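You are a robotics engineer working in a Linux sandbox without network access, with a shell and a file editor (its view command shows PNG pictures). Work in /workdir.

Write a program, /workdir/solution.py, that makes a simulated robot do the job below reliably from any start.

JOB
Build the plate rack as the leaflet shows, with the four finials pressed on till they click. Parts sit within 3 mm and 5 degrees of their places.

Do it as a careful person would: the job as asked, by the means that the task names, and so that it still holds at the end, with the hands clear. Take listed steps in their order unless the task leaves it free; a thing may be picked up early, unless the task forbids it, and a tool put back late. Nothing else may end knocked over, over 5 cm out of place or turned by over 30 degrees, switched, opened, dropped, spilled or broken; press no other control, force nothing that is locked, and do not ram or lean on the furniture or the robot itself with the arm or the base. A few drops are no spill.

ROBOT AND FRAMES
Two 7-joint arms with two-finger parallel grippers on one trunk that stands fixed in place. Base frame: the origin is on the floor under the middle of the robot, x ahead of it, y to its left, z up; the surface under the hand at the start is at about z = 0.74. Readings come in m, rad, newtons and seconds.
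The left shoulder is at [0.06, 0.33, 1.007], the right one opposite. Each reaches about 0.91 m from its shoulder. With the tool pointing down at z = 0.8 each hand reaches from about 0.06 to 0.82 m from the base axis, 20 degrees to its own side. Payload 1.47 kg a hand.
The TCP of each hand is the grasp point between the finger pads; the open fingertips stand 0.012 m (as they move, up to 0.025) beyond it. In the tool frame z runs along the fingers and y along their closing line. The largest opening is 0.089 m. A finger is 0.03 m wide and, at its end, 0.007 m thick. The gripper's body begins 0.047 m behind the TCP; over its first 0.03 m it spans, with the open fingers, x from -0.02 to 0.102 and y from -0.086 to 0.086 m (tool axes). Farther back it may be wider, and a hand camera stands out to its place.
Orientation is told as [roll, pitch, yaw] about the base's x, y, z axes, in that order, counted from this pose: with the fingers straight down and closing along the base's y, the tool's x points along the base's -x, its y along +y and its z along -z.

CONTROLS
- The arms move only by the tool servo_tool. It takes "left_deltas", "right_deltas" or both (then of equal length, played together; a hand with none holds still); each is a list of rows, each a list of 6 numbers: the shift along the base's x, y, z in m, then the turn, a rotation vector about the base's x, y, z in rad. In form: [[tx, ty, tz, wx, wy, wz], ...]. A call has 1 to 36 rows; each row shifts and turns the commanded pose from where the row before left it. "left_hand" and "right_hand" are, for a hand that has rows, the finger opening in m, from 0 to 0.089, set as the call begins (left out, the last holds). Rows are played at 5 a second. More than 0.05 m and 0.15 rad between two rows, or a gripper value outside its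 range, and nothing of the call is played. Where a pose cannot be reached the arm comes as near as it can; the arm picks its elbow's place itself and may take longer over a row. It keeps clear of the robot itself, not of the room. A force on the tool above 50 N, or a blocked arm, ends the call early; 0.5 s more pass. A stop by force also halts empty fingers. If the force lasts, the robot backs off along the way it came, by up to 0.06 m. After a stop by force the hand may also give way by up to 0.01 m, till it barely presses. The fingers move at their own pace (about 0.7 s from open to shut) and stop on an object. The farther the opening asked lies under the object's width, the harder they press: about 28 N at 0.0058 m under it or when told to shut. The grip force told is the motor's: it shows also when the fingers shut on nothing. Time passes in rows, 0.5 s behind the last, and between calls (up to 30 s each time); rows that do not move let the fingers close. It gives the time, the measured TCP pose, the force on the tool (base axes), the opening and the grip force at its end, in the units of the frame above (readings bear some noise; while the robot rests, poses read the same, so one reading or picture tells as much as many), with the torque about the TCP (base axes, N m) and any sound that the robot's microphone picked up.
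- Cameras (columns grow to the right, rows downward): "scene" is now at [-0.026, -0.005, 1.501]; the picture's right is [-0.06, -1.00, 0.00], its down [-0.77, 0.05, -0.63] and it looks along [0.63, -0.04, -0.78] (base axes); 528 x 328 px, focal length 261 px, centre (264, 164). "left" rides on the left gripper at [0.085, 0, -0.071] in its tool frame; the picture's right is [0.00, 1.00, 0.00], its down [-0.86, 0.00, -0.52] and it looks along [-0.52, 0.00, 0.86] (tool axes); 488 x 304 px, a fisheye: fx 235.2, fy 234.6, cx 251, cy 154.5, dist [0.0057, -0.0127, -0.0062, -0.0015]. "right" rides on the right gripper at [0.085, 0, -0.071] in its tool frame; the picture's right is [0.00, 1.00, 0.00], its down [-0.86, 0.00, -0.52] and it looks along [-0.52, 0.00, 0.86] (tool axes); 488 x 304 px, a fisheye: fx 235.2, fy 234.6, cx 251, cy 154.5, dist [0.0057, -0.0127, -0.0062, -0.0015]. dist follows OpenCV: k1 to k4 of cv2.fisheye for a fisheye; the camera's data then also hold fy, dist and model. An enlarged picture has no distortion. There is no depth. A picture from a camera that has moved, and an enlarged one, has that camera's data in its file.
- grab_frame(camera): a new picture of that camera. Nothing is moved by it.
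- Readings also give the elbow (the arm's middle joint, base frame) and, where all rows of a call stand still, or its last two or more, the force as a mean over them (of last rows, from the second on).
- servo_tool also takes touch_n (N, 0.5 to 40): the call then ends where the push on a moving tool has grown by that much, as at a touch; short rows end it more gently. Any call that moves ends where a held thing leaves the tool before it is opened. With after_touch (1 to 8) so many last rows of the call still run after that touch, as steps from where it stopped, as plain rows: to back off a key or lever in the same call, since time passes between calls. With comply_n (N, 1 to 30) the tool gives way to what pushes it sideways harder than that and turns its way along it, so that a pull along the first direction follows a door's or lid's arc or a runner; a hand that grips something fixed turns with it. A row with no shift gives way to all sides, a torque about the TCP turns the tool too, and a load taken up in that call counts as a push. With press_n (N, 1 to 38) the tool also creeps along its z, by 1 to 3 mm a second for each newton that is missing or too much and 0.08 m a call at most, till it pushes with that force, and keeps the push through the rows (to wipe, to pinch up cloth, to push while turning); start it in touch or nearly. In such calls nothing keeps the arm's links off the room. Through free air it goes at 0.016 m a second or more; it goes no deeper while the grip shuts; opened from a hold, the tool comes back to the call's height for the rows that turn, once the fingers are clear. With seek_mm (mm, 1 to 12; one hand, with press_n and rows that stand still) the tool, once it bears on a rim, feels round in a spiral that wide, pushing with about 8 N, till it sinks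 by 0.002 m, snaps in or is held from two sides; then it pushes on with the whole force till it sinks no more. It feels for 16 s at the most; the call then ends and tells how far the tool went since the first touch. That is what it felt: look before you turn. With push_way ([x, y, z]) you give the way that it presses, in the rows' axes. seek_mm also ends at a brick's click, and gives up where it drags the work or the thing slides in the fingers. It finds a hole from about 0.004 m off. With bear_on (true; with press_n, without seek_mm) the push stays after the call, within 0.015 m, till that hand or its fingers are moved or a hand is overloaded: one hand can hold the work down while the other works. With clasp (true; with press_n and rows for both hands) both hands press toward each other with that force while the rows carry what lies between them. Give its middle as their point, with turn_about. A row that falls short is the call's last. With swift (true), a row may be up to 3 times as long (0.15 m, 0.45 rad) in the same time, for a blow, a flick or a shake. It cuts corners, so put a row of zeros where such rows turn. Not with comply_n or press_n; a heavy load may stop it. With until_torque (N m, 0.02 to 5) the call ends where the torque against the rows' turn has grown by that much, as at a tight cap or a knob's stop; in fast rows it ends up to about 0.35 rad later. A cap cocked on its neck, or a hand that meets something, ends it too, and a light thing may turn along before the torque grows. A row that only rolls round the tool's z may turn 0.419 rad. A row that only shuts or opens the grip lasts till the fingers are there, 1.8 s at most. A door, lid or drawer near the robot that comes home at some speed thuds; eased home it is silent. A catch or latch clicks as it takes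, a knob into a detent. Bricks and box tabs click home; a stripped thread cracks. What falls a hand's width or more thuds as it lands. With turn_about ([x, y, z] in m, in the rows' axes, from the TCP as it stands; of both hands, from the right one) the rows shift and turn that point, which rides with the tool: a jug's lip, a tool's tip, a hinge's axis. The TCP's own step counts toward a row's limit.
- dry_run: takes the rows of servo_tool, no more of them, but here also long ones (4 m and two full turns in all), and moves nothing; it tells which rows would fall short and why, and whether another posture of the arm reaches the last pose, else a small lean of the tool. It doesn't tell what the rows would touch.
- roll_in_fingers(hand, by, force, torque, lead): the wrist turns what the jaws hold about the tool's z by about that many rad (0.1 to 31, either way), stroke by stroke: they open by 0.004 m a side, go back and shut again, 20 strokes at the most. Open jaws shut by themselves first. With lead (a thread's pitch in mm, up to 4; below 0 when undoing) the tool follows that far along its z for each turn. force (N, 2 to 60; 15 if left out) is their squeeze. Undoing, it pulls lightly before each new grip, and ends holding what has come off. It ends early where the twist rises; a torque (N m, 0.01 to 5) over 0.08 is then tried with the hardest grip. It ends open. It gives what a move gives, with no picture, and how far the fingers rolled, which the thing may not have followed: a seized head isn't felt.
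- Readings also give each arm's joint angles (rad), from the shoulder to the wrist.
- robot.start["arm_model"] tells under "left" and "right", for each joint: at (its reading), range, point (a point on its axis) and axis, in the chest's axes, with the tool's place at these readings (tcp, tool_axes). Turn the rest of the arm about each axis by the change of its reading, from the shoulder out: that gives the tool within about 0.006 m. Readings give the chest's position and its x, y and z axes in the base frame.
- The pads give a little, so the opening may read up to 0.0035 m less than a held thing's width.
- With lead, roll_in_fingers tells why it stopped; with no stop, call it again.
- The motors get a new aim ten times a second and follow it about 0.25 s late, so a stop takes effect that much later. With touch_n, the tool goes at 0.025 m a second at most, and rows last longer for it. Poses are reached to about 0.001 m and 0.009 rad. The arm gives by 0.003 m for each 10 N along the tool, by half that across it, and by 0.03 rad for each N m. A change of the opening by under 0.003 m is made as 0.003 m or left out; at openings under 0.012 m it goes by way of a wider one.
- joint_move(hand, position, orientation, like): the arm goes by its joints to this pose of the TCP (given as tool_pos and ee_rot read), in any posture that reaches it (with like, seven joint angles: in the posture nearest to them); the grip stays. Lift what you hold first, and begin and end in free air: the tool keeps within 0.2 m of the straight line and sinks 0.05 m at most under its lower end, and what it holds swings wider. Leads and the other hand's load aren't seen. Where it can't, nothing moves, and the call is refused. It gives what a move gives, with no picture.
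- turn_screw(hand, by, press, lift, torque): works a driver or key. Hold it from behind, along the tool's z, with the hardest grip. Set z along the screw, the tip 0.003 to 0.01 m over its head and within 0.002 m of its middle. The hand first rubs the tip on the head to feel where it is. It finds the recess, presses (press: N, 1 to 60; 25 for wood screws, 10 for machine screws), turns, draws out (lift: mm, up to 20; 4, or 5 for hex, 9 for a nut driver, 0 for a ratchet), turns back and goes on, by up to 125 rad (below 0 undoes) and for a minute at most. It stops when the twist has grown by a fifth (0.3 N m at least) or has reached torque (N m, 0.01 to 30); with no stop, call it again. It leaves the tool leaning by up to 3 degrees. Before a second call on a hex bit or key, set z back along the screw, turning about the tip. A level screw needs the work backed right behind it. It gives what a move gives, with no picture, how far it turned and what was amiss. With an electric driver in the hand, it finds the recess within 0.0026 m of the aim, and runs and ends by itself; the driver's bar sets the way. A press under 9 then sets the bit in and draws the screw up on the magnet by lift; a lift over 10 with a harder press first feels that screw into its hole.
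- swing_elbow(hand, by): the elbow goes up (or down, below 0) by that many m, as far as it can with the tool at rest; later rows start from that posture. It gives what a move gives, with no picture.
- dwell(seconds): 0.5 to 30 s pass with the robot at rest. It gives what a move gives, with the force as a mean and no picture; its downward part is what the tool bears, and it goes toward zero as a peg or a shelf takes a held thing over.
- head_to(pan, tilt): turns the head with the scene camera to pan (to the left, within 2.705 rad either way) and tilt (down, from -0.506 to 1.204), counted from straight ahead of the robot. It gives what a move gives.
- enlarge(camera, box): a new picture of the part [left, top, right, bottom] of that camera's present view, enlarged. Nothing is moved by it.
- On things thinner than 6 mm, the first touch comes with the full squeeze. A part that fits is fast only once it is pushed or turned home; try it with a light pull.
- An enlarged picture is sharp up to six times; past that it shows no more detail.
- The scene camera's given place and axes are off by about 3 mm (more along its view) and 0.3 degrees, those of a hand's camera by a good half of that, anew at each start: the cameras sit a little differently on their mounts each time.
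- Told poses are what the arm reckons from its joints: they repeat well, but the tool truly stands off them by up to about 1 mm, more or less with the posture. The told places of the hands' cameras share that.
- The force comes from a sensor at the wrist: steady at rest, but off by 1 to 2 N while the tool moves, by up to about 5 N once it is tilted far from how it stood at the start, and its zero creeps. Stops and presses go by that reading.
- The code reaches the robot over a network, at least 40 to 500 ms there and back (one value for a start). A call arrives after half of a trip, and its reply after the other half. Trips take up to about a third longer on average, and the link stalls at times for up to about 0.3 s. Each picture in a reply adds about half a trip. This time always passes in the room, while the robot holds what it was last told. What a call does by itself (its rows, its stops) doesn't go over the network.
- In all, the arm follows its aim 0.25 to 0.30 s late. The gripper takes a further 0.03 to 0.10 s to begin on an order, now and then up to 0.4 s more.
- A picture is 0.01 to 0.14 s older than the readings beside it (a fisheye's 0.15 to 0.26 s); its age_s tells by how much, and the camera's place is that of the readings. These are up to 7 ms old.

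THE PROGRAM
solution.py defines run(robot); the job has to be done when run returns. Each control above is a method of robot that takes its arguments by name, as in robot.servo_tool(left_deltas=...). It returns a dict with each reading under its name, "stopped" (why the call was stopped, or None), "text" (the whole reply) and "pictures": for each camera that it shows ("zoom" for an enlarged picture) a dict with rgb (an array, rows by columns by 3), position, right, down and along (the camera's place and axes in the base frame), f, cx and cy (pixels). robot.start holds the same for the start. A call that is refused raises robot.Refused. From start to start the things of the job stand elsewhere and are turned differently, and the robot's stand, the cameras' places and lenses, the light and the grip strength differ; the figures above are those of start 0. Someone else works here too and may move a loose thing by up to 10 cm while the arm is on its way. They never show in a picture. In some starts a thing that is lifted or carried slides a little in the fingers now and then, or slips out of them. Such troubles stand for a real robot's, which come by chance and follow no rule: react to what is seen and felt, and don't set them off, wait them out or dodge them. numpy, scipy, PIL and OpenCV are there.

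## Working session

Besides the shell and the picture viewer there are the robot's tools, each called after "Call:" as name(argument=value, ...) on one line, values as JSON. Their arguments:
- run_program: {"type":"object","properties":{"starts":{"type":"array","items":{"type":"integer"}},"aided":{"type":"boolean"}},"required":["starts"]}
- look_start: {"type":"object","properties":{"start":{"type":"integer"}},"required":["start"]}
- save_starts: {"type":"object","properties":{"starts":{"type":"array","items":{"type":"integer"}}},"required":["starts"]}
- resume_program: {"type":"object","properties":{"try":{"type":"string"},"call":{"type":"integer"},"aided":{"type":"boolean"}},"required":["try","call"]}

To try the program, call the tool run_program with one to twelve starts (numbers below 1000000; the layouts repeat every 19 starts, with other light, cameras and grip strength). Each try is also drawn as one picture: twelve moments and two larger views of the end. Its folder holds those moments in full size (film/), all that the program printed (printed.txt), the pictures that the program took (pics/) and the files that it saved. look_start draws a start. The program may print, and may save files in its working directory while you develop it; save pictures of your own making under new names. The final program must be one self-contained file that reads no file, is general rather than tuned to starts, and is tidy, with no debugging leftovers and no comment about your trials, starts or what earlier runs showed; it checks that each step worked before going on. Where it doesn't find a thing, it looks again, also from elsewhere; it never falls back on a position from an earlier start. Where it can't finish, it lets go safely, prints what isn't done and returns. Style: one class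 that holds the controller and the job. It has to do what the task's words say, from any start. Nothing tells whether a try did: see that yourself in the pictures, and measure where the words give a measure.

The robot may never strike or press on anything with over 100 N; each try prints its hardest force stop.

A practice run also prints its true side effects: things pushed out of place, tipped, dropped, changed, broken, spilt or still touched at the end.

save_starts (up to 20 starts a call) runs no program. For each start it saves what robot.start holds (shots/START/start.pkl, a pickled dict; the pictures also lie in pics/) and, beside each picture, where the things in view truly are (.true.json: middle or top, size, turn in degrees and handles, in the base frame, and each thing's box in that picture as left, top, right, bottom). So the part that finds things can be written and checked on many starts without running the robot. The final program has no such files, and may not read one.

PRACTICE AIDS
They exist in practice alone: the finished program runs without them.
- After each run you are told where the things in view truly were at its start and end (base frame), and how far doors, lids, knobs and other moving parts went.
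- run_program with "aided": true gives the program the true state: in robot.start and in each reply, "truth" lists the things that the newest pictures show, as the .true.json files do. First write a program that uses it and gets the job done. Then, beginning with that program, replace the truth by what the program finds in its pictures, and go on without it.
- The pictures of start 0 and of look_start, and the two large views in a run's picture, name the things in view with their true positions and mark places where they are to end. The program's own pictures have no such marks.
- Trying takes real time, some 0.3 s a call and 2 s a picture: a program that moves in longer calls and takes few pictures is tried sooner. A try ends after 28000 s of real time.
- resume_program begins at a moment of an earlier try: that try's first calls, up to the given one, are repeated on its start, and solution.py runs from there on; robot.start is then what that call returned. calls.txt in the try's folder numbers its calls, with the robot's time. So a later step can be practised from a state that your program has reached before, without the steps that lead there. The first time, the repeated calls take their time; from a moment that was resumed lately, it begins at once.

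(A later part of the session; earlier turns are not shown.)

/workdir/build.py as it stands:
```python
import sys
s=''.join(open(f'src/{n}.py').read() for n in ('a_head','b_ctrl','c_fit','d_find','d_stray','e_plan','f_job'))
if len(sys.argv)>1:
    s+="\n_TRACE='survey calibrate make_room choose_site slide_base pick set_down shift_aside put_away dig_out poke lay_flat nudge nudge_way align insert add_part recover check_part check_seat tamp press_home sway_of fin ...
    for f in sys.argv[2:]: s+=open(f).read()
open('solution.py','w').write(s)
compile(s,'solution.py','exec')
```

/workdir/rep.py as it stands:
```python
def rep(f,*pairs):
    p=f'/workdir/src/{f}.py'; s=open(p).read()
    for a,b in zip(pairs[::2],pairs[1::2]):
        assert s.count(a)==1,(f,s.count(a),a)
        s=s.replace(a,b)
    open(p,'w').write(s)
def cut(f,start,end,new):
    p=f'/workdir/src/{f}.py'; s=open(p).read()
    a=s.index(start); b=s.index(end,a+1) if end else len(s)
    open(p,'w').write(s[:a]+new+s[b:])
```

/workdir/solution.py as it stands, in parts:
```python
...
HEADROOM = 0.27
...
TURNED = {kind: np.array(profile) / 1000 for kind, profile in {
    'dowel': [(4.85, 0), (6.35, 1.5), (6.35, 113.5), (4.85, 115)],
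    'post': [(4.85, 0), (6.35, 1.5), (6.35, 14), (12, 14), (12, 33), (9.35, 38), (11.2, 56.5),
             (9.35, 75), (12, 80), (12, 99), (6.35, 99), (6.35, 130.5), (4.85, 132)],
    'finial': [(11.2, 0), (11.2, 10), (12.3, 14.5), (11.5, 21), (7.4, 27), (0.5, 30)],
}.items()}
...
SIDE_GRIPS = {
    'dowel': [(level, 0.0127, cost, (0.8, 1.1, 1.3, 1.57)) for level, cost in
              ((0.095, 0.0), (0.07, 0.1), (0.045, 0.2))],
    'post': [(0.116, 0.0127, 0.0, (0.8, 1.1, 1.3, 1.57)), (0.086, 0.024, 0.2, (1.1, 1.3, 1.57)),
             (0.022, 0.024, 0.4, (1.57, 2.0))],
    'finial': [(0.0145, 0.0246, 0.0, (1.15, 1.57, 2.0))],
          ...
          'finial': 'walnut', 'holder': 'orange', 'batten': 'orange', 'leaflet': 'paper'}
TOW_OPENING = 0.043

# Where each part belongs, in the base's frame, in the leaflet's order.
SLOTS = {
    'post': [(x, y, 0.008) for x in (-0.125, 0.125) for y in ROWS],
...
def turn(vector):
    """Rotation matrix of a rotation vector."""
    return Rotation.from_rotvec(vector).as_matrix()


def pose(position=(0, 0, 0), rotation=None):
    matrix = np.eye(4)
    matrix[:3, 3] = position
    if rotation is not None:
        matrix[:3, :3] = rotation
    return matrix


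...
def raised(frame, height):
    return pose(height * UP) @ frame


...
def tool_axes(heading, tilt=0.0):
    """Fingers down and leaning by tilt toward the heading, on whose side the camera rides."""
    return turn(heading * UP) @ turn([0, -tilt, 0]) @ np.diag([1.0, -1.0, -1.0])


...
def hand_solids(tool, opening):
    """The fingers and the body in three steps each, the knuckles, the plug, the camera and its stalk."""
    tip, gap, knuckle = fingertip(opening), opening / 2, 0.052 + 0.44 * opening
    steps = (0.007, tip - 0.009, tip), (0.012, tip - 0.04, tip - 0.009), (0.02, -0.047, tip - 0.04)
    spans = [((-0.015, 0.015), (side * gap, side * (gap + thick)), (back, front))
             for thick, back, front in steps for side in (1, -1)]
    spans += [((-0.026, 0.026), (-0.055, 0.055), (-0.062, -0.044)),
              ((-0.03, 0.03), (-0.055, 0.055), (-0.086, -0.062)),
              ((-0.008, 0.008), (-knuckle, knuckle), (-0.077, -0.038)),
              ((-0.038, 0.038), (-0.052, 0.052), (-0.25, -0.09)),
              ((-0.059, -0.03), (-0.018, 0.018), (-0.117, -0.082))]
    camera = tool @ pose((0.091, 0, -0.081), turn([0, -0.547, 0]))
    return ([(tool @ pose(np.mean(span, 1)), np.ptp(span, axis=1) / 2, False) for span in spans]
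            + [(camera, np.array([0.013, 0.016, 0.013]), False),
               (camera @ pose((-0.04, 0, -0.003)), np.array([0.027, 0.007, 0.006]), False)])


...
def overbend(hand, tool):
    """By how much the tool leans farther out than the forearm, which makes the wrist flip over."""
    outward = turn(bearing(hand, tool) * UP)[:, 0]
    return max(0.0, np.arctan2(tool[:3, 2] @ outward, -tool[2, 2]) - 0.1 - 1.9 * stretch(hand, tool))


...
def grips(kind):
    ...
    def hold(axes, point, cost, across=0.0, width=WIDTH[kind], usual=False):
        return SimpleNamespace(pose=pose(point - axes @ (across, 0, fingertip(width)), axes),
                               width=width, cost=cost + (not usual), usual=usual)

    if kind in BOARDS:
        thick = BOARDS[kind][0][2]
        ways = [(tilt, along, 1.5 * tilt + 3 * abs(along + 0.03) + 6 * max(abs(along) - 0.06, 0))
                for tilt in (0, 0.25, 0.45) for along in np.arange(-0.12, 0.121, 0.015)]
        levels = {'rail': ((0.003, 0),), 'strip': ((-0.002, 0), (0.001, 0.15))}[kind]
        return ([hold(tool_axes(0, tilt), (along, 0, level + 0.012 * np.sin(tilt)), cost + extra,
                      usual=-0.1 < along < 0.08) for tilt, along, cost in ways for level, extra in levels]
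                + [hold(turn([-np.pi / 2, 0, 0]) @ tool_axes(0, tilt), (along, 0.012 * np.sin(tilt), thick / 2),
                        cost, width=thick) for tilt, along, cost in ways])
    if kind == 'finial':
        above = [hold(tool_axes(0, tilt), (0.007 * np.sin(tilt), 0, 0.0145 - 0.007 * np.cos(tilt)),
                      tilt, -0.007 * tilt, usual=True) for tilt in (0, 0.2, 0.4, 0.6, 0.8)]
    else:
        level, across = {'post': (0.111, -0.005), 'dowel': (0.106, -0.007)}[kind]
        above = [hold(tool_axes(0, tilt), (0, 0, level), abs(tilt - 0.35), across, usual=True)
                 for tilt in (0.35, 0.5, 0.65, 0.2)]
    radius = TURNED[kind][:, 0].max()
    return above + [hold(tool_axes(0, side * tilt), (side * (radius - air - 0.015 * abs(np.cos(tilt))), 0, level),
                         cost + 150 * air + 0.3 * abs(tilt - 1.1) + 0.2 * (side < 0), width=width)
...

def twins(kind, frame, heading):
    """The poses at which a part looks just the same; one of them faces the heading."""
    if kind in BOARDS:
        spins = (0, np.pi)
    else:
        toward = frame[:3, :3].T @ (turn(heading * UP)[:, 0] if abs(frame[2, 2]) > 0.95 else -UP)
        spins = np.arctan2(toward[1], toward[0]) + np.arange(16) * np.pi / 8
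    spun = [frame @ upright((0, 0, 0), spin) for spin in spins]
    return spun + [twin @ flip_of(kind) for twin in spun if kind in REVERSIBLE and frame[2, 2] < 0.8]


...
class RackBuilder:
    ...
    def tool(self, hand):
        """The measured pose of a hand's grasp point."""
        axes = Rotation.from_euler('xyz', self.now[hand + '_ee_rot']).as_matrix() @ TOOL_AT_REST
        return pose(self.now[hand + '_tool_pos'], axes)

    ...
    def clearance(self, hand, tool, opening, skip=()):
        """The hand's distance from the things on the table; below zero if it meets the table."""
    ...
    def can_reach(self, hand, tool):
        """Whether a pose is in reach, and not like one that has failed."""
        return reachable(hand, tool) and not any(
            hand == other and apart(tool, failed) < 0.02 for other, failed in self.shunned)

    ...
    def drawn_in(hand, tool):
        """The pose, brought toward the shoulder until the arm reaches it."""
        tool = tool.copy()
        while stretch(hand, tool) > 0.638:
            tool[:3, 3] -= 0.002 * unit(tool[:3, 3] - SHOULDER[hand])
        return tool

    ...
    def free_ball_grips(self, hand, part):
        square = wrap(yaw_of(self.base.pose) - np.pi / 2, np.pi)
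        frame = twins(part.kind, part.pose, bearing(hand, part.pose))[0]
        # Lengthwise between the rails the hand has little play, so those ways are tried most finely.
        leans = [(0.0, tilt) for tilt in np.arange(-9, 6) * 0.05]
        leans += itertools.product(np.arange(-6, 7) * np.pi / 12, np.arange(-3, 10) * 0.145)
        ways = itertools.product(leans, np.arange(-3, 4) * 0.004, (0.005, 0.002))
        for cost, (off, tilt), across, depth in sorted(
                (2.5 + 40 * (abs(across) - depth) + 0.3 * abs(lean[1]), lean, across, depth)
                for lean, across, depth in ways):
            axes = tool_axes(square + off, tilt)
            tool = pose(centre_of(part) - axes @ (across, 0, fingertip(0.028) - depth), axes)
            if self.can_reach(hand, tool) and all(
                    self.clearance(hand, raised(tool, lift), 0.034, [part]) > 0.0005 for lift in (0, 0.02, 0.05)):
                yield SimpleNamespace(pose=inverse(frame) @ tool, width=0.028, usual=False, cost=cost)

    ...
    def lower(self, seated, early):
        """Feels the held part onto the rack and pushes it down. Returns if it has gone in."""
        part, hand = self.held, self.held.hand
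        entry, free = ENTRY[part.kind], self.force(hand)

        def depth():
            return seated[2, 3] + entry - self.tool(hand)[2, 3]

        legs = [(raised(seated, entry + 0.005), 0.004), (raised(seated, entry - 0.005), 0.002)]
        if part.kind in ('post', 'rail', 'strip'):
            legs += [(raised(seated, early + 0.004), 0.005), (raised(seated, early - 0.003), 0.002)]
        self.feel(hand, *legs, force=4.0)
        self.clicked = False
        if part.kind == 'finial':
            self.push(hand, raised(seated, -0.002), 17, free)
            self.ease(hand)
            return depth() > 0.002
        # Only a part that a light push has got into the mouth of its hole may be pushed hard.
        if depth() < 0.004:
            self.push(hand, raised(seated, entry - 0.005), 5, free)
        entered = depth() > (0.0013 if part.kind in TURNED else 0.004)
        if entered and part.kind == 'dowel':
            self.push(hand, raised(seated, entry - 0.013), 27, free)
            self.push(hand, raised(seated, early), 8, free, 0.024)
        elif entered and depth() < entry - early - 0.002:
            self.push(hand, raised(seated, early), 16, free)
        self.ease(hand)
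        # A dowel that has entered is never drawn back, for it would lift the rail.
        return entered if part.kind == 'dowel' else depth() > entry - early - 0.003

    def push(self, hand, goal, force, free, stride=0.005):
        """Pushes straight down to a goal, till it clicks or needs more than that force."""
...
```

```bash
cd /workdir; python3 build.py; awk 'length>100' solution.py | wc -l; awk 'length>110' solution.py | wc -l; awk 'length>110 {print FNR": "$0}' solution.py; python3 -m pyflakes solution.py 2>&1 | head; sed -n 58,200p src/c_fit.py
```

```text
111
11
286:                 + [hold(turn([-np.pi / 2, 0, 0]) @ tool_axes(0, tilt), (along, 0.012 * np.sin(tilt), thick / 2),
296:     return above + [hold(tool_axes(0, side * tilt), (side * (radius - air - 0.015 * abs(np.cos(tilt))), 0, level),
1202:         cv2.polylines(unknown, np.stack([edge.pixels - along / 2, edge.pixels + along / 2], 1).astype(np.int32),
1269:         for blurred, keep in ((0.007, 600), (0.005, 300), (0.004, 150), (0.003, 80), (0.002, 40), (0.001, 40)):
1538:                     options.append((0.25 * off * (part.kind in TURNED) + 0.3 * max(0.0, off - 1.3) + 8 * strain
1539:                                     + overbend(hand, tool) + abs(tool[2, 1]) + 2 * abs(skew), tool, skew, pads))
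1550:             if taking and any(self.clearance(hand, raised(tool, h), opening) < 0 for h in (0.003, 0.02, 0.05)):
1594:                     self.clearance(hand, raised(tool, lift), 0.034, [part]) > 0.0005 for lift in (0, 0.02, 0.05)):
2309:         self.push(hand, pose(-sway) @ raised(down, -0.002 * (not leave)), limit, free, 0.012 if leave else 0.005)
2331:         return min(ways, key=lambda way: way[0].cost, default=None) if part.kind == 'finial' else next(ways, None)
2373:         high = self.drawn_in(hand, raised(self.aim[hand], max(self.table + HEADROOM - self.aim[hand][2, 3], 0.03)))
python3.13: No module named pyflakes
    def search(self, views, group):
        """Moves a group to the pose within its doubt that puts its outline on the most edges."""
        sigma = np.r_[group.sigma, np.zeros(2 * len(views))]
        seen = []
        for k, view in enumerate(views):
            edge = self.edge_points(view, group.things)
            if len(edge.points) >= 8:
                few = slice(None, None, 1 + len(edge.points) // 250)
                motion = np.zeros((len(edge.points[few]), 2, len(sigma)))
                motion[..., :6] = pixel_motion(view, edge.points[few], group.frame)
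                motion[..., 6 + 2 * k:8 + 2 * k] = np.eye(2)
                sigma[6 + 2 * k:8 + 2 * k] = (len(views) > 1) * 2 * np.median(edge.unit)
                angle = np.arctan2(edge.normals[few, 1], edge.normals[few, 0])
                seen.append((view, edge.pixels[few], motion,
                             np.round(angle * 12 / np.pi).astype(int) % 12))
        if not seen:
            return
        best, width = np.zeros((1, len(sigma))), 1.0
        for count in (3000, 1200, 1000, 800, 600, 600):
            # The pose as it was believed stays in the race to the end.
            best = np.r_[best, np.zeros((5, len(sigma)))]
            tries = best[self.random.integers(len(best), size=count)]
            tries = np.r_[best, tries + width * self.random.normal(size=tries.shape)]
            score = -0.004 * (tries ** 2).sum(1)
            for view, pixels, motion, direction in seen:
                scatter = 0.3 * width * np.sqrt(((motion * sigma) ** 2).sum((1, 2)).mean())
                maps = self.edge_maps(view, int(2 ** np.clip(np.round(np.log2(scatter)), 0, 4)))
                x, y = np.moveaxis(pixels[..., None] + motion @ (tries * sigma).T + 0.5, 1, 0)
                x = np.clip(x, 0, maps.shape[2] - 1).astype(int)
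                y = np.clip(y, 0, maps.shape[1] - 1).astype(int)
                score += maps[direction[:, None], y, x].mean(0) / (255 * len(seen))
            best, width = tries[np.argsort(-score)[:30]], width * 0.45
        self.shift_group(group, best[0, :6] * group.sigma)

    def match(self, view, group, window):
        """Pairs the group's outline points with the nearest clear edges of the picture."""
        edge = self.edge_points(view, group.things)
        if len(edge.points) < 8:
            return None
        steps = np.arange(-2 * window - 2, 2 * window + 3) / 2
        across = edge.normals * edge.unit[:, None]
        line = edge.pixels[:, None] + steps[:, None] * across[:, None]
        colour = np.mean([sample(view.rgb, line + side * edge.normals[:, None, ::-1] * (1, -1))
                          for side in (-1.5, 0, 1.5)], 0)
        change = length(colour[:, 2:] - colour[:, :-2]) / (colour.mean((1, 2))[:, None] + 25)
        before, at, after = change[:, :-2], change[:, 1:-1], change[:, 2:]
        merit = at / (at + 0.15) * ((at >= before) & (at > after))
        pick = (np.arange(len(at)), (merit / (1 + (steps[2:-2] / window) ** 2)).argmax(1))
        bend = np.minimum(before[pick] - 2 * at[pick] + after[pick], -1e-6)
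        offset = steps[2:-2][pick[1]] + np.clip((before[pick] - after[pick]) / bend / 4, -0.3, 0.3)
        return SimpleNamespace(
            view=view, group=group, local=apply(inverse(group.frame), edge.points),
            target=edge.pixels + offset[:, None] * across, normals=edge.normals / edge.unit[:, None],
            trust=np.clip(merit[pick] * 5 - 0.4, 0, 1), miss=offset)

    @staticmethod
    def group(things, sigma, frame=None):
        """Things that move as one, with the doubt about each of the six motions of a frame."""
        frame = things[0].pose.copy() if frame is None else frame
        return SimpleNamespace(things=things, frame=frame, start=frame, sigma=np.array(sigma),
                               quality=0.0, count=0, support=0)

    @staticmethod
    def shift_group(group, step):
        moved = group.frame @ twist(step)
        for thing in group.things:
            thing.pose = squared(moved @ inverse(group.frame) @ thing.pose)
        group.frame = moved

    def adjust(self, matches, groups, mounts, doubt, tolerance):
        """One robust least-squares step for the groups' poses and the cameras' mounts."""
        cameras = list(mounts)
        sigma = np.concatenate([g.sigma for g in groups] + [doubt[c] for c in cameras])
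        off = np.concatenate([untwist(inverse(g.start) @ g.frame) for g in groups]
                             + [mounts[c] - self.mount[c] for c in cameras])
        normal, pull = np.diag(sigma ** -2.0), -off / sigma ** 2
        for m in matches:
            points = apply(m.group.frame, m.local)
            m.miss = ((m.target - project(m.view, points)[0]) * m.normals).sum(1)
            slope = np.zeros((len(points), len(sigma) // 6, 6))
            own = [g is m.group for g in groups].index(True)
            for column, frame, sign in ((own, m.group.frame, 1),
                                        (len(groups) + cameras.index(m.view.camera), m.view.pose, -1)):
                slope[:, column] = sign * np.einsum('ni,nij->nj', m.normals,
                                                    pixel_motion(m.view, points, frame))
            slope = slope.reshape(len(points), -1)
            weight = m.trust / (1 + (m.miss / tolerance) ** 2) ** 2 * min(1, 100 / len(points))
            normal += slope.T @ (weight[:, None] * slope)
            pull += slope.T @ (weight * m.miss)
        steps = np.linalg.solve(normal, pull).reshape(-1, 6)
        for group, step in zip(groups, steps):
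            self.shift_group(group, step)
        for camera, step in zip(cameras, steps[len(groups):]):
            mounts[camera] = mounts[camera] + step
        for m in matches:
            m.view.pose = m.view.told @ twist(mounts[m.view.camera])

    def fit(self, views, groups, search=True):
        """Fits groups of things to the views; each group's quality is the share of it found."""
        mounts = {view.camera: self.mount[view.camera] for view in views}
        for view in views:
            view.pose = view.told @ twist(mounts[view.camera])
        for group in groups if search else ():
            self.search(views, group)
        matches = []
        for window in (6, 4, 3, 2):
            matches = [self.match(view, group, window) for view in views for group in groups]
            matches = [m for m in matches if m]
            for tolerance in (window, window / 2, window / 2):
                self.adjust(matches, groups, mounts, MOUNT_PLAY, tolerance)
        for group in groups:
            own = [m for m in matches if m.group is group]
            group.quality, group.count = self.agreement(own)
            group.support = sum(self.agreement([m])[0] > 0.55 for m in own)
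            if group.things[0].kind in ('base', 'rail') and self.is_off_by_a_hole(views, group):
                group.quality = 0.0
        return matches

    @staticmethod
    def agreement(matches):
        """The share of the outline points that lie on an edge, and how many points there are."""
        found = [m.trust * (abs(m.miss) < 1.2) for m in matches if m]
        count = sum(map(len, found))
        return sum(map(sum, found)) / max(count, 20), count

    def is_off_by_a_hole(self, views, group):
        """Whether a drilled board would fit better one hole farther along."""
        along = group.frame[:3, :3].T @ group.things[0].pose[:3, 0] * (PITCHES[1] - PITCHES[0])
        rivals = []
        for step in (np.r_[along, 0, 0, 0], np.r_[-along, 0, 0, 0]):
            self.shift_group(group, step)
            rivals.append(self.agreement([self.match(view, group, 2) for view in views])[0])
            self.shift_group(group, -step)
        return max(rivals) > group.quality
```

```bash
cd /workdir; cat > ed19.py <<'E'
from rep import *
cut('a_head','''        return ([hold(tool_axes(0, tilt), (along, 0, level + 0.012''','''    if kind == 'finial':
        above''','''        flat = [hold(tool_axes(0, tilt), (along, 0, level + 0.012 * np.sin(tilt)), cost + extra,
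                     usual=-0.1 < along < 0.08) for tilt, along, cost in ways for level, extra in levels]
        on_edge = [hold(turn([-np.pi / 2, 0, 0]) @ tool_axes(0, tilt),
                        (along, 0.012 * np.sin(tilt), thick / 2), cost, width=thick)
                   for tilt, along, cost in ways]
        return flat + on_edge
''')
cut('a_head','''    return above + [hold(tool_axes(0, side * tilt)''','''

def twins''','''    sideways = [hold(tool_axes(0, side * tilt), (side * (radius - air - 0.015 * abs(np.cos(tilt))), 0, level),
                     cost + 150 * air + 0.3 * abs(tilt - 1.1) + 0.2 * (side < 0), width=width)
                for level, width, cost, tilts in SIDE_GRIPS[kind] for tilt in tilts
                for side in (1, -1) for air in (0.0005, 0.002)]
    return above + sideways
''')
rep('d_stray','''        cv2.polylines(unknown, np.stack([edge.pixels - along / 2, edge.pixels + along / 2], 1).astype(np.int32),
                      False, 0, 5)
''','''        strokes = np.stack([edge.pixels - along / 2, edge.pixels + along / 2], 1)
        cv2.polylines(unknown, strokes.astype(np.int32), False, 0, 5)
''','''        for blurred, keep in ((0.007, 600), (0.005, 300), (0.004, 150), (0.003, 80), (0.002, 40), (0.001, 40)):
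''','''        for blurred, keep in zip((0.007, 0.005, 0.004, 0.003, 0.002, 0.001), (600, 300, 150, 80, 40, 40)):
''')
rep('e_plan','''                    options.append((0.25 * off * (part.kind in TURNED) + 0.3 * max(0.0, off - 1.3) + 8 * strain
                                    + overbend(hand, tool) + abs(tool[2, 1]) + 2 * abs(skew), tool, skew, pads))
''','''                    cost = (0.25 * off * (part.kind in TURNED) + 0.3 * max(0.0, off - 1.3) + 8 * strain
                            + overbend(hand, tool) + abs(tool[2, 1]) + 2 * abs(skew))
                    options.append((cost, tool, skew, pads))
''','''            if taking and any(self.clearance(hand, raised(tool, h), opening) < 0 for h in (0.003, 0.02, 0.05)):
''','''            if taking and any(self.clearance(hand, raised(tool, h), opening) < 0 for h in DESCENT):
''','''            if self.can_reach(hand, tool) and all(
                    self.clearance(hand, raised(tool, lift), 0.034, [part]) > 0.0005 for lift in (0, 0.02, 0.05)):
''','''            gaps = (self.clearance(hand, raised(tool, h), 0.034, [part]) for h in (0, *DESCENT))
            if self.can_reach(hand, tool) and all(gap > 0.0005 for gap in gaps):
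''')
rep('a_head','''TOW_OPENING = 0.043
''','''TOW_OPENING = 0.043
# The heights over a grasp at which the hand's way down is checked.
DESCENT = (0.003, 0.02, 0.05)
''','''    """The fingers and the body in three steps each, the knuckles, the plug, the camera and its stalk."""''',
'''    """The fingers and the body in three steps each, the knuckles, the plug, the camera, its stalk."""''')
rep('f_job','''        self.push(hand, pose(-sway) @ raised(down, -0.002 * (not leave)), limit, free, 0.012 if leave else 0.005)
''','''        beyond, stride = (0.0, 0.012) if leave else (0.002, 0.005)
        self.push(hand, pose(-sway) @ raised(down, -beyond), limit, free, stride)
''','''        return min(ways, key=lambda way: way[0].cost, default=None) if part.kind == 'finial' else next(ways, None)
''','''        if part.kind == 'finial':
            return min(ways, key=lambda way: way[0].cost, default=None)
        return next(ways, None)
''','''        high = self.drawn_in(hand, raised(self.aim[hand], max(self.table + HEADROOM - self.aim[hand][2, 3], 0.03)))
''','''        rise = max(self.table + HEADROOM - self.aim[hand][2, 3], 0.03)
        high = self.drawn_in(hand, raised(self.aim[hand], rise))
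''')
E
python3 ed19.py; python3 build.py; awk 'length>110' solution.py | wc -l; python3 build.py dev; python3 mock2.py 0 16
```

```text
0
0 25 [0, 0, 0, 0, 0] cpu 16 route 6 max 1.1 399 2488 pl0.1 pl0.0 pl0.0 pl0.0 rr0.3 rr0.2 dl0.1 dl0.0 dl0.0 dl0.0 dl0.0 dl0.0 dl0.0 dl0.0 sr0.3 s*r0.0 sr0.0 fr0.0 fr0.9 fr1.0 fl1.2
16 25 [0, 0, 0, 0, 0] cpu 11 route 4 max 0.4 411 2649 r*l0.1 f*l1.2 pl0.1 pl0.0 pl0.0 pl0.0 rl0.0 rr0.1 dl0.1 dl0.0 dl0.0 dl0.0 dl0.0 dl0.0 dl0.0 dl0.0 sr0.3 sr0.0 fl0.1 fl0.4 fl0.5 fr0.8
```

Call:
run_program(starts=[130,131,132,133,134,135,136,137,138,139], aided=true)

```text
start 130: the program ran to its end; ended at 1648 s after 1033 calls; force stops 0; side effects: none; picture: runs/028_start130/film.png
truly, at the start (base frame, m): plate rack base middle [0.683, 0.094, 0.751], turned -88.0 degrees; corner post middle [0.703, 0.469, 0.818], turned -90.0 degrees; corner post middle [0.703, 0.423, 0.818], turned -90.0 degrees; corner post middle [0.703, 0.377, 0.818], turned -90.0 degrees; corner post middle [0.703, 0.331, 0.818], turned -90.0 degrees; dowel middle [0.655, 0.469, 0.804], turned -90.0 degrees; dowel middle [0.655, 0.423, 0.804], turned -90.0 degrees; dowel middle [0.655, 0.377, 0.804], turned -90.0 degrees; dowel middle [0.655, 0.331, 0.804], turned -90.0 degrees; dowel middle [0.607, 0.469, 0.804], turned -90.0 degrees; dowel middle [0.607, 0.423, 0.804], turned -90.0 degrees; dowel middle [0.607, 0.377, 0.804], turned -90.0 degrees; dowel middle [0.607, 0.331, 0.804], turned -90.0 degrees; drilled top rail middle [0.73, -0.144, 0.76], turned 6.0 degrees; walnut cap strip middle [0.754, -0.247, 0.756], turned 0.0 degrees; drilled top rail middle [0.527, -0.082, 0.748], turned -89.0 degrees
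truly, at the end (base frame, m): plate rack base middle [0.565, 0.091, 0.751], turned -90.0 degrees; corner post middle [0.516, 0.216, 0.814], turned -117.0 degrees; corner post middle [0.516, -0.034, 0.814], turned -140.0 degrees; corner post middle [0.616, 0.216, 0.814], turned -106.0 degrees; corner post middle [0.616, -0.034, 0.814], turned -123.0 degrees; dowel middle [0.515, 0.166, 0.805], turned -121.0 degrees; dowel middle [0.516, 0.116, 0.805], turned -125.0 degrees; dowel middle [0.516, 0.066, 0.805], turned -127.0 degrees; dowel middle [0.516, 0.016, 0.805], turned -137.0 degrees; dowel middle [0.616, 0.166, 0.805], turned -120.0 degrees; dowel middle [0.616, 0.116, 0.805], turned -121.0 degrees; dowel middle [0.616, 0.066, 0.805], turned -128.0 degrees; dowel middle [0.616, 0.016, 0.805], turned -94.0 degrees; drilled top rail middle [0.516, 0.091, 0.855], turned 90.0 degrees; walnut cap strip middle [0.616, 0.092, 0.867], turned 90.0 degrees; drilled top rail middle [0.616, 0.091, 0.855], turned -90.0 degrees
a dowel slipped out of the fingers.
the dowel in the hand and the rack cannot be made out.
a dowel slipped out of the fingers.
a dowel slipped out of the fingers.
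The rack is built.
real 2314 cpu 132 MB 422

start 131: the program ran to its end; ended at 1460 s after 918 calls; force stops 0; side effects: none; picture: runs/028_start131/film.png
truly, at the start (base frame, m): plate rack base middle [0.711, -0.004, 0.751], turned 70.0 degrees; corner post middle [0.653, 0.369, 0.818], turned -90.0 degrees; corner post middle [0.653, 0.323, 0.818], turned -90.0 degrees; corner post middle [0.653, 0.277, 0.818], turned -90.0 degrees; corner post middle [0.653, 0.231, 0.818], turned -90.0 degrees; dowel middle [0.605, 0.369, 0.804], turned -90.0 degrees; dowel middle [0.605, 0.323, 0.804], turned -90.0 degrees; dowel middle [0.605, 0.277, 0.804], turned -90.0 degrees; dowel middle [0.605, 0.231, 0.804], turned -90.0 degrees; dowel middle [0.557, 0.369, 0.804], turned -90.0 degrees; dowel middle [0.557, 0.323, 0.804], turned -90.0 degrees; dowel middle [0.557, 0.277, 0.804], turned -90.0 degrees; dowel middle [0.557, 0.231, 0.804], turned -90.0 degrees; drilled top rail middle [0.665, -0.223, 0.76], turned 0.0 degrees; walnut cap strip middle [0.664, -0.331, 0.756], turned 1.0 degrees; drilled top rail middle [0.665, -0.281, 0.76], turned 0.0 degrees
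truly, at the end (base frame, m): plate rack base middle [0.613, -0.004, 0.751], turned 70.0 degrees; corner post middle [0.61, 0.131, 0.814], turned -114.0 degrees; corner post middle [0.523, -0.104, 0.814], turned -132.0 degrees; corner post middle [0.704, 0.096, 0.814], turned -103.0 degrees; corner post middle [0.617, -0.138, 0.814], turned -121.0 degrees; dowel middle [0.592, 0.084, 0.805], turned -121.0 degrees; dowel middle [0.575, 0.037, 0.805], turned -119.0 degrees; dowel middle [0.558, -0.01, 0.805], turned -117.0 degrees; dowel middle [0.54, -0.057, 0.805], turned -119.0 degrees; dowel middle [0.686, 0.049, 0.805], turned -119.0 degrees; dowel middle [0.669, 0.002, 0.805], turned -117.0 degrees; dowel middle [0.651, -0.044, 0.805], turned -114.0 degrees; dowel middle [0.634, -0.091, 0.805], turned -117.0 degrees; drilled top rail middle [0.566, 0.013, 0.855], turned 70.0 degrees; walnut cap strip middle [0.661, -0.021, 0.867], turned 70.0 degrees; drilled top rail middle [0.66, -0.021, 0.855], turned 70.0 degrees
The rack is built.
real 2245 cpu 87 MB 313

start 132: the program ran to its end; ended at 1674 s after 1006 calls; force stops 0; side effects: none; picture: runs/028_start132/film.png
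truly, at the start (base frame, m): plate rack base middle [0.75, 0.107, 0.751], turned -73.0 degrees; corner post middle [0.703, 0.469, 0.818], turned -90.0 degrees; corner post middle [0.703, 0.423, 0.818], turned -90.0 degrees; corner post middle [0.703, 0.377, 0.818], turned -90.0 degrees; corner post middle [0.703, 0.331, 0.818], turned -90.0 degrees; dowel middle [0.655, 0.469, 0.804], turned -90.0 degrees; dowel middle [0.655, 0.423, 0.804], turned -90.0 degrees; dowel middle [0.655, 0.377, 0.804], turned -90.0 degrees; dowel middle [0.655, 0.331, 0.804], turned -90.0 degrees; dowel middle [0.607, 0.469, 0.804], turned -90.0 degrees; dowel middle [0.607, 0.423, 0.804], turned -90.0 degrees; dowel middle [0.607, 0.377, 0.804], turned -90.0 degrees; dowel middle [0.607, 0.331, 0.804], turned -90.0 degrees; drilled top rail middle [0.661, -0.079, 0.754], turned 2.0 degrees; walnut cap strip middle [0.715, -0.239, 0.756], turned 0.0 degrees; drilled top rail middle [0.796, -0.18, 0.76], turned -6.0 degrees
truly, at the end (base frame, m): plate rack base middle [0.533, 0.104, 0.751], turned -73.0 degrees; corner post middle [0.45, 0.209, 0.814], turned -120.0 degrees; corner post middle [0.522, -0.03, 0.814], turned -137.0 degrees; corner post middle [0.545, 0.238, 0.814], turned -106.0 degrees; corner post middle [0.617, -0.002, 0.814], turned -122.0 degrees; dowel middle [0.464, 0.161, 0.806], turned -125.0 degrees; dowel middle [0.478, 0.113, 0.805], turned -127.0 degrees; dowel middle [0.493, 0.065, 0.805], turned -131.0 degrees; dowel middle [0.507, 0.018, 0.805], turned -125.0 degrees; dowel middle [0.559, 0.19, 0.805], turned -118.0 degrees; dowel middle [0.574, 0.142, 0.805], turned -119.0 degrees; dowel middle [0.588, 0.094, 0.805], turned -120.0 degrees;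 dowel middle [0.602, 0.046, 0.805], turned -119.0 degrees; drilled top rail middle [0.486, 0.089, 0.855], turned 107.0 degrees; walnut cap strip middle [0.581, 0.118, 0.867], turned 107.0 degrees; drilled top rail middle [0.581, 0.118, 0.855], turned 107.0 degrees
The rack is built.
real 2378 cpu 93 MB 316

start 133: the program ran to its end; ended at 1759 s after 1245 calls; force stops 0; side effects: none; picture: runs/028_start133/film.png
truly, at the start (base frame, m): plate rack base middle [0.694, 0.003, 0.751], turned -89.0 degrees; corner post middle [0.703, 0.369, 0.818], turned -90.0 degrees; corner post middle [0.703, 0.323, 0.818], turned -90.0 degrees; corner post middle [0.703, 0.277, 0.818], turned -90.0 degrees; corner post middle [0.703, 0.231, 0.818], turned -90.0 degrees; dowel middle [0.655, 0.369, 0.804], turned -90.0 degrees; dowel middle [0.655, 0.323, 0.804], turned -90.0 degrees; dowel middle [0.655, 0.277, 0.804], turned -90.0 degrees; dowel middle [0.655, 0.231, 0.804], turned -90.0 degrees; dowel middle [0.607, 0.369, 0.804], turned -90.0 degrees; dowel middle [0.607, 0.323, 0.804], turned -90.0 degrees; dowel middle [0.607, 0.277, 0.804], turned -90.0 degrees; dowel middle [0.607, 0.231, 0.804], turned -90.0 degrees; drilled top rail middle [0.715, -0.223, 0.76], turned 0.0 degrees; walnut cap strip middle [0.717, -0.327, 0.756], turned 1.0 degrees; drilled top rail middle [0.715, -0.281, 0.76], turned 0.0 degrees
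truly, at the end (base frame, m): plate rack base middle [0.634, 0.002, 0.751], turned -90.0 degrees; corner post middle [0.584, 0.126, 0.814], turned -120.0 degrees; corner post middle [0.585, -0.124, 0.814], turned -130.0 degrees; corner post middle [0.684, 0.127, 0.814], turned -103.0 degrees; corner post middle [0.685, -0.123, 0.814], turned -117.0 degrees; dowel middle [0.584, 0.076, 0.805], turned -120.0 degrees; dowel middle [0.584, 0.026, 0.805], turned -120.0 degrees; dowel middle [0.585, -0.024, 0.805], turned -118.0 degrees; dowel middle [0.585, -0.074, 0.805], turned -117.0 degrees; dowel middle [0.684, 0.027, 0.805], turned -115.0 degrees; dowel middle [0.684, -0.023, 0.805], turned -113.0 degrees; dowel middle [0.685, -0.073, 0.805], turned -114.0 degrees; drilled top rail middle [0.684, 0.002, 0.855], turned 90.0 degrees; walnut cap strip middle [0.685, 0.002, 0.867], turned 90.0 degrees; drilled top rail middle [0.585, 0.001, 0.855], turned 90.0 degrees; walnut cap strip middle [0.585, 0.001, 0.867], turned 90.0 degrees
the fingers did not close on a finial.
the dowel does not go down.
a strip slipped out of the fingers.
a strip slipped out of the fingers.
the finial does not sit in its place.
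the finial does not sit in its place.
The rack is built.
real 2509 cpu 141 MB 377

start 134: the program ran to its end; ended at 1404 s after 1011 calls; force stops 0; side effects: none; picture: runs/028_start134/film.png
truly, at the start (base frame, m): plate rack base middle [0.724, 0.144, 0.751], turned 93.0 degrees; corner post middle [0.703, 0.519, 0.818], turned -90.0 degrees; corner post middle [0.703, 0.473, 0.818], turned -90.0 degrees; corner post middle [0.703, 0.427, 0.818], turned -90.0 degrees; corner post middle [0.703, 0.381, 0.818], turned -90.0 degrees; dowel middle [0.655, 0.519, 0.804], turned -90.0 degrees; dowel middle [0.655, 0.473, 0.804], turned -90.0 degrees; dowel middle [0.655, 0.427, 0.804], turned -90.0 degrees; dowel middle [0.655, 0.381, 0.804], turned -90.0 degrees; dowel middle [0.607, 0.519, 0.804], turned -90.0 degrees; dowel middle [0.607, 0.473, 0.804], turned -90.0 degrees; dowel middle [0.607, 0.427, 0.804], turned -90.0 degrees; dowel middle [0.607, 0.381, 0.804], turned -90.0 degrees; drilled top rail middle [0.737, -0.091, 0.76], turned -170.0 degrees; walnut cap strip middle [0.751, -0.186, 0.756], turned 4.0 degrees; drilled top rail middle [0.646, -0.311, 0.748], turned 174.0 degrees
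truly, at the end (base frame, m): plate rack base middle [0.533, 0.131, 0.751], turned 93.0 degrees; corner post middle [0.477, 0.253, 0.814], turned -117.0 degrees; corner post middle [0.491, 0.003, 0.814], turned -142.0 degrees; corner post middle [0.576, 0.259, 0.814], turned -106.0 degrees; corner post middle [0.591, 0.009, 0.814], turned -126.0 degrees; dowel middle [0.479, 0.203, 0.805], turned -123.0 degrees; dowel middle [0.482, 0.153, 0.806], turned -126.0 degrees; dowel middle [0.485, 0.103, 0.805], turned -128.0 degrees; dowel middle [0.488, 0.054, 0.805], turned -130.0 degrees; dowel middle [0.579, 0.209, 0.805], turned -120.0 degrees; dowel middle [0.582, 0.159, 0.805], turned -121.0 degrees; dowel middle [0.585, 0.109, 0.805], turned -123.0 degrees; dowel middle [0.588, 0.059, 0.805], turned -124.0 degrees; drilled top rail middle [0.584, 0.134, 0.855], turned -87.0 degrees; walnut cap strip middle [0.484, 0.128, 0.867], turned 93.0 degrees; drilled top rail middle [0.484, 0.128, 0.855], turned -87.0 degrees
a finial is not where it was seen.
The rack is built.
real 2110 cpu 103 MB 347

start 135: the program ran to its end; ended at 2178 s after 1209 calls; force stops 0; side effects: none; picture: runs/028_start135/film.png
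truly, at the start (base frame, m): plate rack base middle [0.664, -0.046, 0.751], turned 83.0 degrees; corner post middle [0.603, 0.319, 0.818], turned -90.0 degrees; corner post middle [0.603, 0.273, 0.818], turned -90.0 degrees; corner post middle [0.603, 0.227, 0.818], turned -90.0 degrees; corner post middle [0.603, 0.181, 0.818], turned -90.0 degrees; dowel middle [0.555, 0.319, 0.804], turned -90.0 degrees; dowel middle [0.555, 0.273, 0.804], turned -90.0 degrees; dowel middle [0.555, 0.227, 0.804], turned -90.0 degrees; dowel middle [0.555, 0.181, 0.804], turned -90.0 degrees; dowel middle [0.507, 0.319, 0.804], turned -90.0 degrees; dowel middle [0.507, 0.273, 0.804], turned -90.0 degrees; dowel middle [0.507, 0.227, 0.804], turned -90.0 degrees; dowel middle [0.507, 0.181, 0.804], turned -90.0 degrees; drilled top rail middle [0.417, -0.236, 0.748], turned 81.0 degrees; walnut cap strip middle [0.615, -0.389, 0.756], turned 0.0 degrees; drilled top rail middle [0.615, -0.331, 0.76], turned 0.0 degrees
truly, at the end (base frame, m): plate rack base middle [0.622, -0.024, 0.751], turned 83.0 degrees; corner post middle [0.588, 0.106, 0.814], turned -112.0 degrees; corner post middle [0.558, -0.142, 0.814], turned -128.0 degrees; corner post middle [0.688, 0.094, 0.814], turned -100.0 degrees; corner post middle [0.657, -0.154, 0.814], turned -117.0 degrees; dowel middle [0.582, 0.057, 0.805], turned -116.0 degrees; dowel middle [0.576, 0.007, 0.805], turned -114.0 degrees; dowel middle [0.57, -0.043, 0.805], turned -115.0 degrees; dowel middle [0.564, -0.092, 0.805], turned -115.0 degrees; dowel middle [0.681, 0.044, 0.805], turned -112.0 degrees; dowel middle [0.675, -0.005, 0.805], turned -116.0 degrees; dowel middle [0.669, -0.055, 0.805], turned -118.0 degrees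; dowel middle [0.663, -0.104, 0.805], turned -119.0 degrees; drilled top rail middle [0.573, -0.018, 0.855], turned 83.0 degrees; walnut cap strip middle [0.574, -0.018, 0.867], turned 83.0 degrees; drilled top rail middle [0.672, -0.03, 0.855], turned 83.0 degrees
a post slipped out of the fingers.
the dowel does not go down.
The rack is built.
real 2929 cpu 106 MB 355

start 136: the program ran to its end; ended at 2704 s after 1565 calls; force stops 0; side effects: none; picture: runs/028_start136/film.png
truly, at the start (base frame, m): plate rack base middle [0.591, -0.078, 0.751], turned 90.0 degrees; corner post middle [0.603, 0.319, 0.818], turned -90.0 degrees; corner post middle [0.603, 0.273, 0.818], turned -90.0 degrees; corner post middle [0.603, 0.227, 0.818], turned -90.0 degrees; corner post middle [0.603, 0.181, 0.818], turned -90.0 degrees; dowel middle [0.555, 0.319, 0.804], turned -90.0 degrees; dowel middle [0.555, 0.273, 0.804], turned -90.0 degrees; dowel middle [0.555, 0.227, 0.804], turned -90.0 degrees; dowel middle [0.555, 0.181, 0.804], turned -90.0 degrees; dowel middle [0.507, 0.319, 0.804], turned -90.0 degrees; dowel middle [0.507, 0.273, 0.804], turned -90.0 degrees; dowel middle [0.507, 0.227, 0.804], turned -90.0 degrees; dowel middle [0.507, 0.181, 0.804], turned -90.0 degrees; drilled top rail middle [0.615, -0.273, 0.76], turned 0.0 degrees; walnut cap strip middle [0.576, -0.395, 0.756], turned 2.0 degrees; drilled top rail middle [0.615, -0.331, 0.76], turned 0.0 degrees
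truly, at the end (base frame, m): plate rack base middle [0.564, -0.066, 0.751], turned 90.0 degrees; corner post middle [0.516, 0.059, 0.814], turned -120.0 degrees; corner post middle [0.514, -0.191, 0.814], turned -133.0 degrees; corner post middle [0.616, 0.059, 0.814], turned -79.0 degrees; corner post middle [0.614, -0.191, 0.814], turned -124.0 degrees; dowel middle [0.515, 0.009, 0.805], turned -123.0 degrees; dowel middle [0.515, -0.041, 0.805], turned -120.0 degrees; dowel middle [0.515, -0.091, 0.805], turned -121.0 degrees; dowel middle [0.514, -0.141, 0.805], turned -120.0 degrees; dowel middle [0.617, 0.009, 0.805], turned -118.0 degrees; dowel middle [0.615, -0.041, 0.805], turned 0.0 degrees; dowel middle [0.607, -0.152, 0.773], turned -49.0 degrees; dowel middle [0.643, -0.188, 0.772], turned -49.0 degrees; drilled top rail middle [0.515, -0.066, 0.855], turned 90.0 degrees; walnut cap strip middle [0.576, -0.395, 0.756], turned 2.0 degrees; drilled top rail middle [0.626, -0.1, 0.777], turned 134.0 degrees
the dowel in the hand and the rack cannot be made out.
the dowel in the hand and the rack cannot be made out.
a dowel slipped out of the fingers.
a dowel is not where it was seen.
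the dowel in the hand and the rack cannot be made out.
the dowel does not go down.
the strip does not sit in its place.
the strip does not sit in its place.
the strip does not sit in its place.
the strip does not sit in its place.
the strip does not sit in its place.
the strip does not sit in its place.
the strip does not sit in its place.
the strip does not sit in its place.
the strip does not sit in its place.
the strip does not sit in its place.
the strip does not sit in its place.
the strip does not sit in its place.
the strip does not sit in its place.
the strip does not sit in its place.
the strip does not sit in its place.
the strip does not sit in its place.
the strip does not sit in its place.
the strip does not sit in its place.
the strip does not sit in its place.
the strip does not sit in its place.
The rack is not finished: a strip cannot be brought to its place. Still to be fitted: strip x 2, finial x 4.
real 3112 cpu 258 MB 423

start 137: the program ran to its end; ended at 1494 s after 966 calls; force stops 0; side effects: none; picture: runs/028_start137/film.png
truly, at the start (base frame, m): plate rack base middle [0.689, 0.109, 0.751], turned 88.0 degrees; corner post middle [0.703, 0.469, 0.818], turned -90.0 degrees; corner post middle [0.703, 0.423, 0.818], turned -90.0 degrees; corner post middle [0.703, 0.377, 0.818], turned -90.0 degrees; corner post middle [0.703, 0.331, 0.818], turned -90.0 degrees; dowel middle [0.655, 0.469, 0.804], turned -90.0 degrees; dowel middle [0.655, 0.423, 0.804], turned -90.0 degrees; dowel middle [0.655, 0.377, 0.804], turned -90.0 degrees; dowel middle [0.655, 0.331, 0.804], turned -90.0 degrees; dowel middle [0.607, 0.469, 0.804], turned -90.0 degrees; dowel middle [0.607, 0.423, 0.804], turned -90.0 degrees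; dowel middle [0.607, 0.377, 0.804], turned -90.0 degrees; dowel middle [0.607, 0.331, 0.804], turned -90.0 degrees; drilled top rail middle [0.715, -0.123, 0.76], turned 0.0 degrees; walnut cap strip middle [0.815, -0.203, 0.755], turned 11.0 degrees; drilled top rail middle [0.674, -0.074, 0.748], turned 1.0 degrees
truly, at the end (base frame, m): plate rack base middle [0.573, 0.111, 0.751], turned 88.0 degrees; corner post middle [0.527, 0.237, 0.814], turned -113.0 degrees; corner post middle [0.52, -0.013, 0.814], turned -135.0 degrees; corner post middle [0.627, 0.234, 0.814], turned -104.0 degrees; corner post middle [0.62, -0.016, 0.814], turned -123.0 degrees; dowel middle [0.525, 0.188, 0.805], turned -119.0 degrees; dowel middle [0.524, 0.138, 0.805], turned -122.0 degrees; dowel middle [0.522, 0.087, 0.805], turned -125.0 degrees; dowel middle [0.521, 0.038, 0.805], turned -122.0 degrees; dowel middle [0.626, 0.185, 0.805], turned -117.0 degrees; dowel middle [0.624, 0.135, 0.805], turned -118.0 degrees; dowel middle [0.623, 0.085, 0.805], turned -120.0 degrees; dowel middle [0.621, 0.035, 0.805], turned -118.0 degrees; drilled top rail middle [0.624, 0.109, 0.855], turned 88.0 degrees; walnut cap strip middle [0.624, 0.109, 0.867], turned 88.0 degrees; drilled top rail middle [0.523, 0.112, 0.855], turned 88.0 degrees
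The rack is built.
real 2194 cpu 91 MB 320

start 138: the program ran to its end; ended at 1397 s after 943 calls; force stops 0; side effects: none; picture: runs/028_start138/film.png
truly, at the start (base frame, m): plate rack base middle [0.69, 0.111, 0.751], turned -78.0 degrees; corner post middle [0.653, 0.469, 0.818], turned -90.0 degrees; corner post middle [0.653, 0.423, 0.818], turned -90.0 degrees; corner post middle [0.653, 0.377, 0.818], turned -90.0 degrees; corner post middle [0.653, 0.331, 0.818], turned -90.0 degrees; dowel middle [0.605, 0.469, 0.804], turned -90.0 degrees; dowel middle [0.605, 0.423, 0.804], turned -90.0 degrees; dowel middle [0.605, 0.377, 0.804], turned -90.0 degrees; dowel middle [0.605, 0.331, 0.804], turned -90.0 degrees; dowel middle [0.557, 0.469, 0.804], turned -90.0 degrees; dowel middle [0.557, 0.423, 0.804], turned -90.0 degrees; dowel middle [0.557, 0.377, 0.804], turned -90.0 degrees; dowel middle [0.557, 0.331, 0.804], turned -90.0 degrees; drilled top rail middle [0.665, -0.123, 0.76], turned 0.0 degrees; walnut cap strip middle [0.663, -0.234, 0.756], turned 1.0 degrees; drilled top rail middle [0.665, -0.181, 0.76], turned 0.0 degrees
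truly, at the end (base frame, m): plate rack base middle [0.555, 0.08, 0.751], turned -78.0 degrees; corner post middle [0.48, 0.191, 0.814], turned -122.0 degrees; corner post middle [0.532, -0.053, 0.814], turned -138.0 degrees; corner post middle [0.577, 0.212, 0.814], turned -112.0 degrees; corner post middle [0.63, -0.032, 0.814], turned -122.0 degrees; dowel middle [0.49, 0.142, 0.805], turned -128.0 degrees; dowel middle [0.5, 0.094, 0.805], turned -130.0 degrees; dowel middle [0.511, 0.045, 0.805], turned -130.0 degrees; dowel middle [0.587, 0.163, 0.805], turned -107.0 degrees; dowel middle [0.598, 0.114, 0.805], turned -126.0 degrees; dowel middle [0.522, -0.004, 0.805], turned -1.0 degrees; dowel middle [0.608, 0.065, 0.805], turned -123.0 degrees; dowel middle [0.619, 0.016, 0.805], turned -120.0 degrees; drilled top rail middle [0.506, 0.069, 0.855], turned 102.0 degrees; walnut cap strip middle [0.604, 0.09, 0.867], turned 102.0 degrees; drilled top rail middle [0.603, 0.089, 0.855], turned 102.0 degrees
a post slipped out of the fingers.
a dowel slipped out of the fingers.
The rack is built.
real 1870 cpu 116 MB 417

start 139: the program ran to its end; ended at 1520 s after 972 calls; force stops 0; side effects: none; picture: runs/028_start139/film.png
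truly, at the start (base frame, m): plate rack base middle [0.705, 0.132, 0.751], turned -92.0 degrees; corner post middle [0.603, 0.469, 0.818], turned -90.0 degrees; corner post middle [0.603, 0.423, 0.818], turned -90.0 degrees; corner post middle [0.603, 0.377, 0.818], turned -90.0 degrees; corner post middle [0.603, 0.331, 0.818], turned -90.0 degrees; dowel middle [0.555, 0.469, 0.804], turned -90.0 degrees; dowel middle [0.555, 0.423, 0.804], turned -90.0 degrees; dowel middle [0.555, 0.377, 0.804], turned -90.0 degrees; dowel middle [0.555, 0.331, 0.804], turned -90.0 degrees; dowel middle [0.507, 0.469, 0.804], turned -90.0 degrees; dowel middle [0.507, 0.423, 0.804], turned -90.0 degrees; dowel middle [0.507, 0.377, 0.804], turned -90.0 degrees; dowel middle [0.507, 0.331, 0.804], turned -90.0 degrees; drilled top rail middle [0.552, -0.143, 0.76], turned 173.0 degrees; walnut cap strip middle [0.615, -0.239, 0.756], turned 0.0 degrees; drilled top rail middle [0.588, -0.375, 0.748], turned -15.0 degrees
truly, at the end (base frame, m): plate rack base middle [0.602, 0.077, 0.751], turned -91.0 degrees; corner post middle [0.554, 0.203, 0.814], turned -119.0 degrees; corner post middle [0.55, -0.048, 0.814], turned -137.0 degrees; corner post middle [0.654, 0.201, 0.814], turned -107.0 degrees; corner post middle [0.65, -0.049, 0.814], turned -124.0 degrees; dowel middle [0.553, 0.152, 0.805], turned -125.0 degrees; dowel middle [0.553, 0.103, 0.805], turned -127.0 degrees; dowel middle [0.552, 0.052, 0.805], turned -127.0 degrees; dowel middle [0.551, 0.003, 0.805], turned -124.0 degrees; dowel middle [0.653, 0.151, 0.805], turned -124.0 degrees; dowel middle [0.652, 0.101, 0.805], turned -123.0 degrees; dowel middle [0.651, 0.051, 0.805], turned -124.0 degrees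; dowel middle [0.65, 0.001, 0.806], turned -120.0 degrees; drilled top rail middle [0.652, 0.076, 0.855], turned 89.0 degrees; walnut cap strip middle [0.652, 0.076, 0.867], turned 89.0 degrees; drilled top rail middle [0.553, 0.077, 0.855], turned 89.0 degrees
a finial is not where it was seen.
The rack is built.
real 2219 cpu 105 MB 353
```

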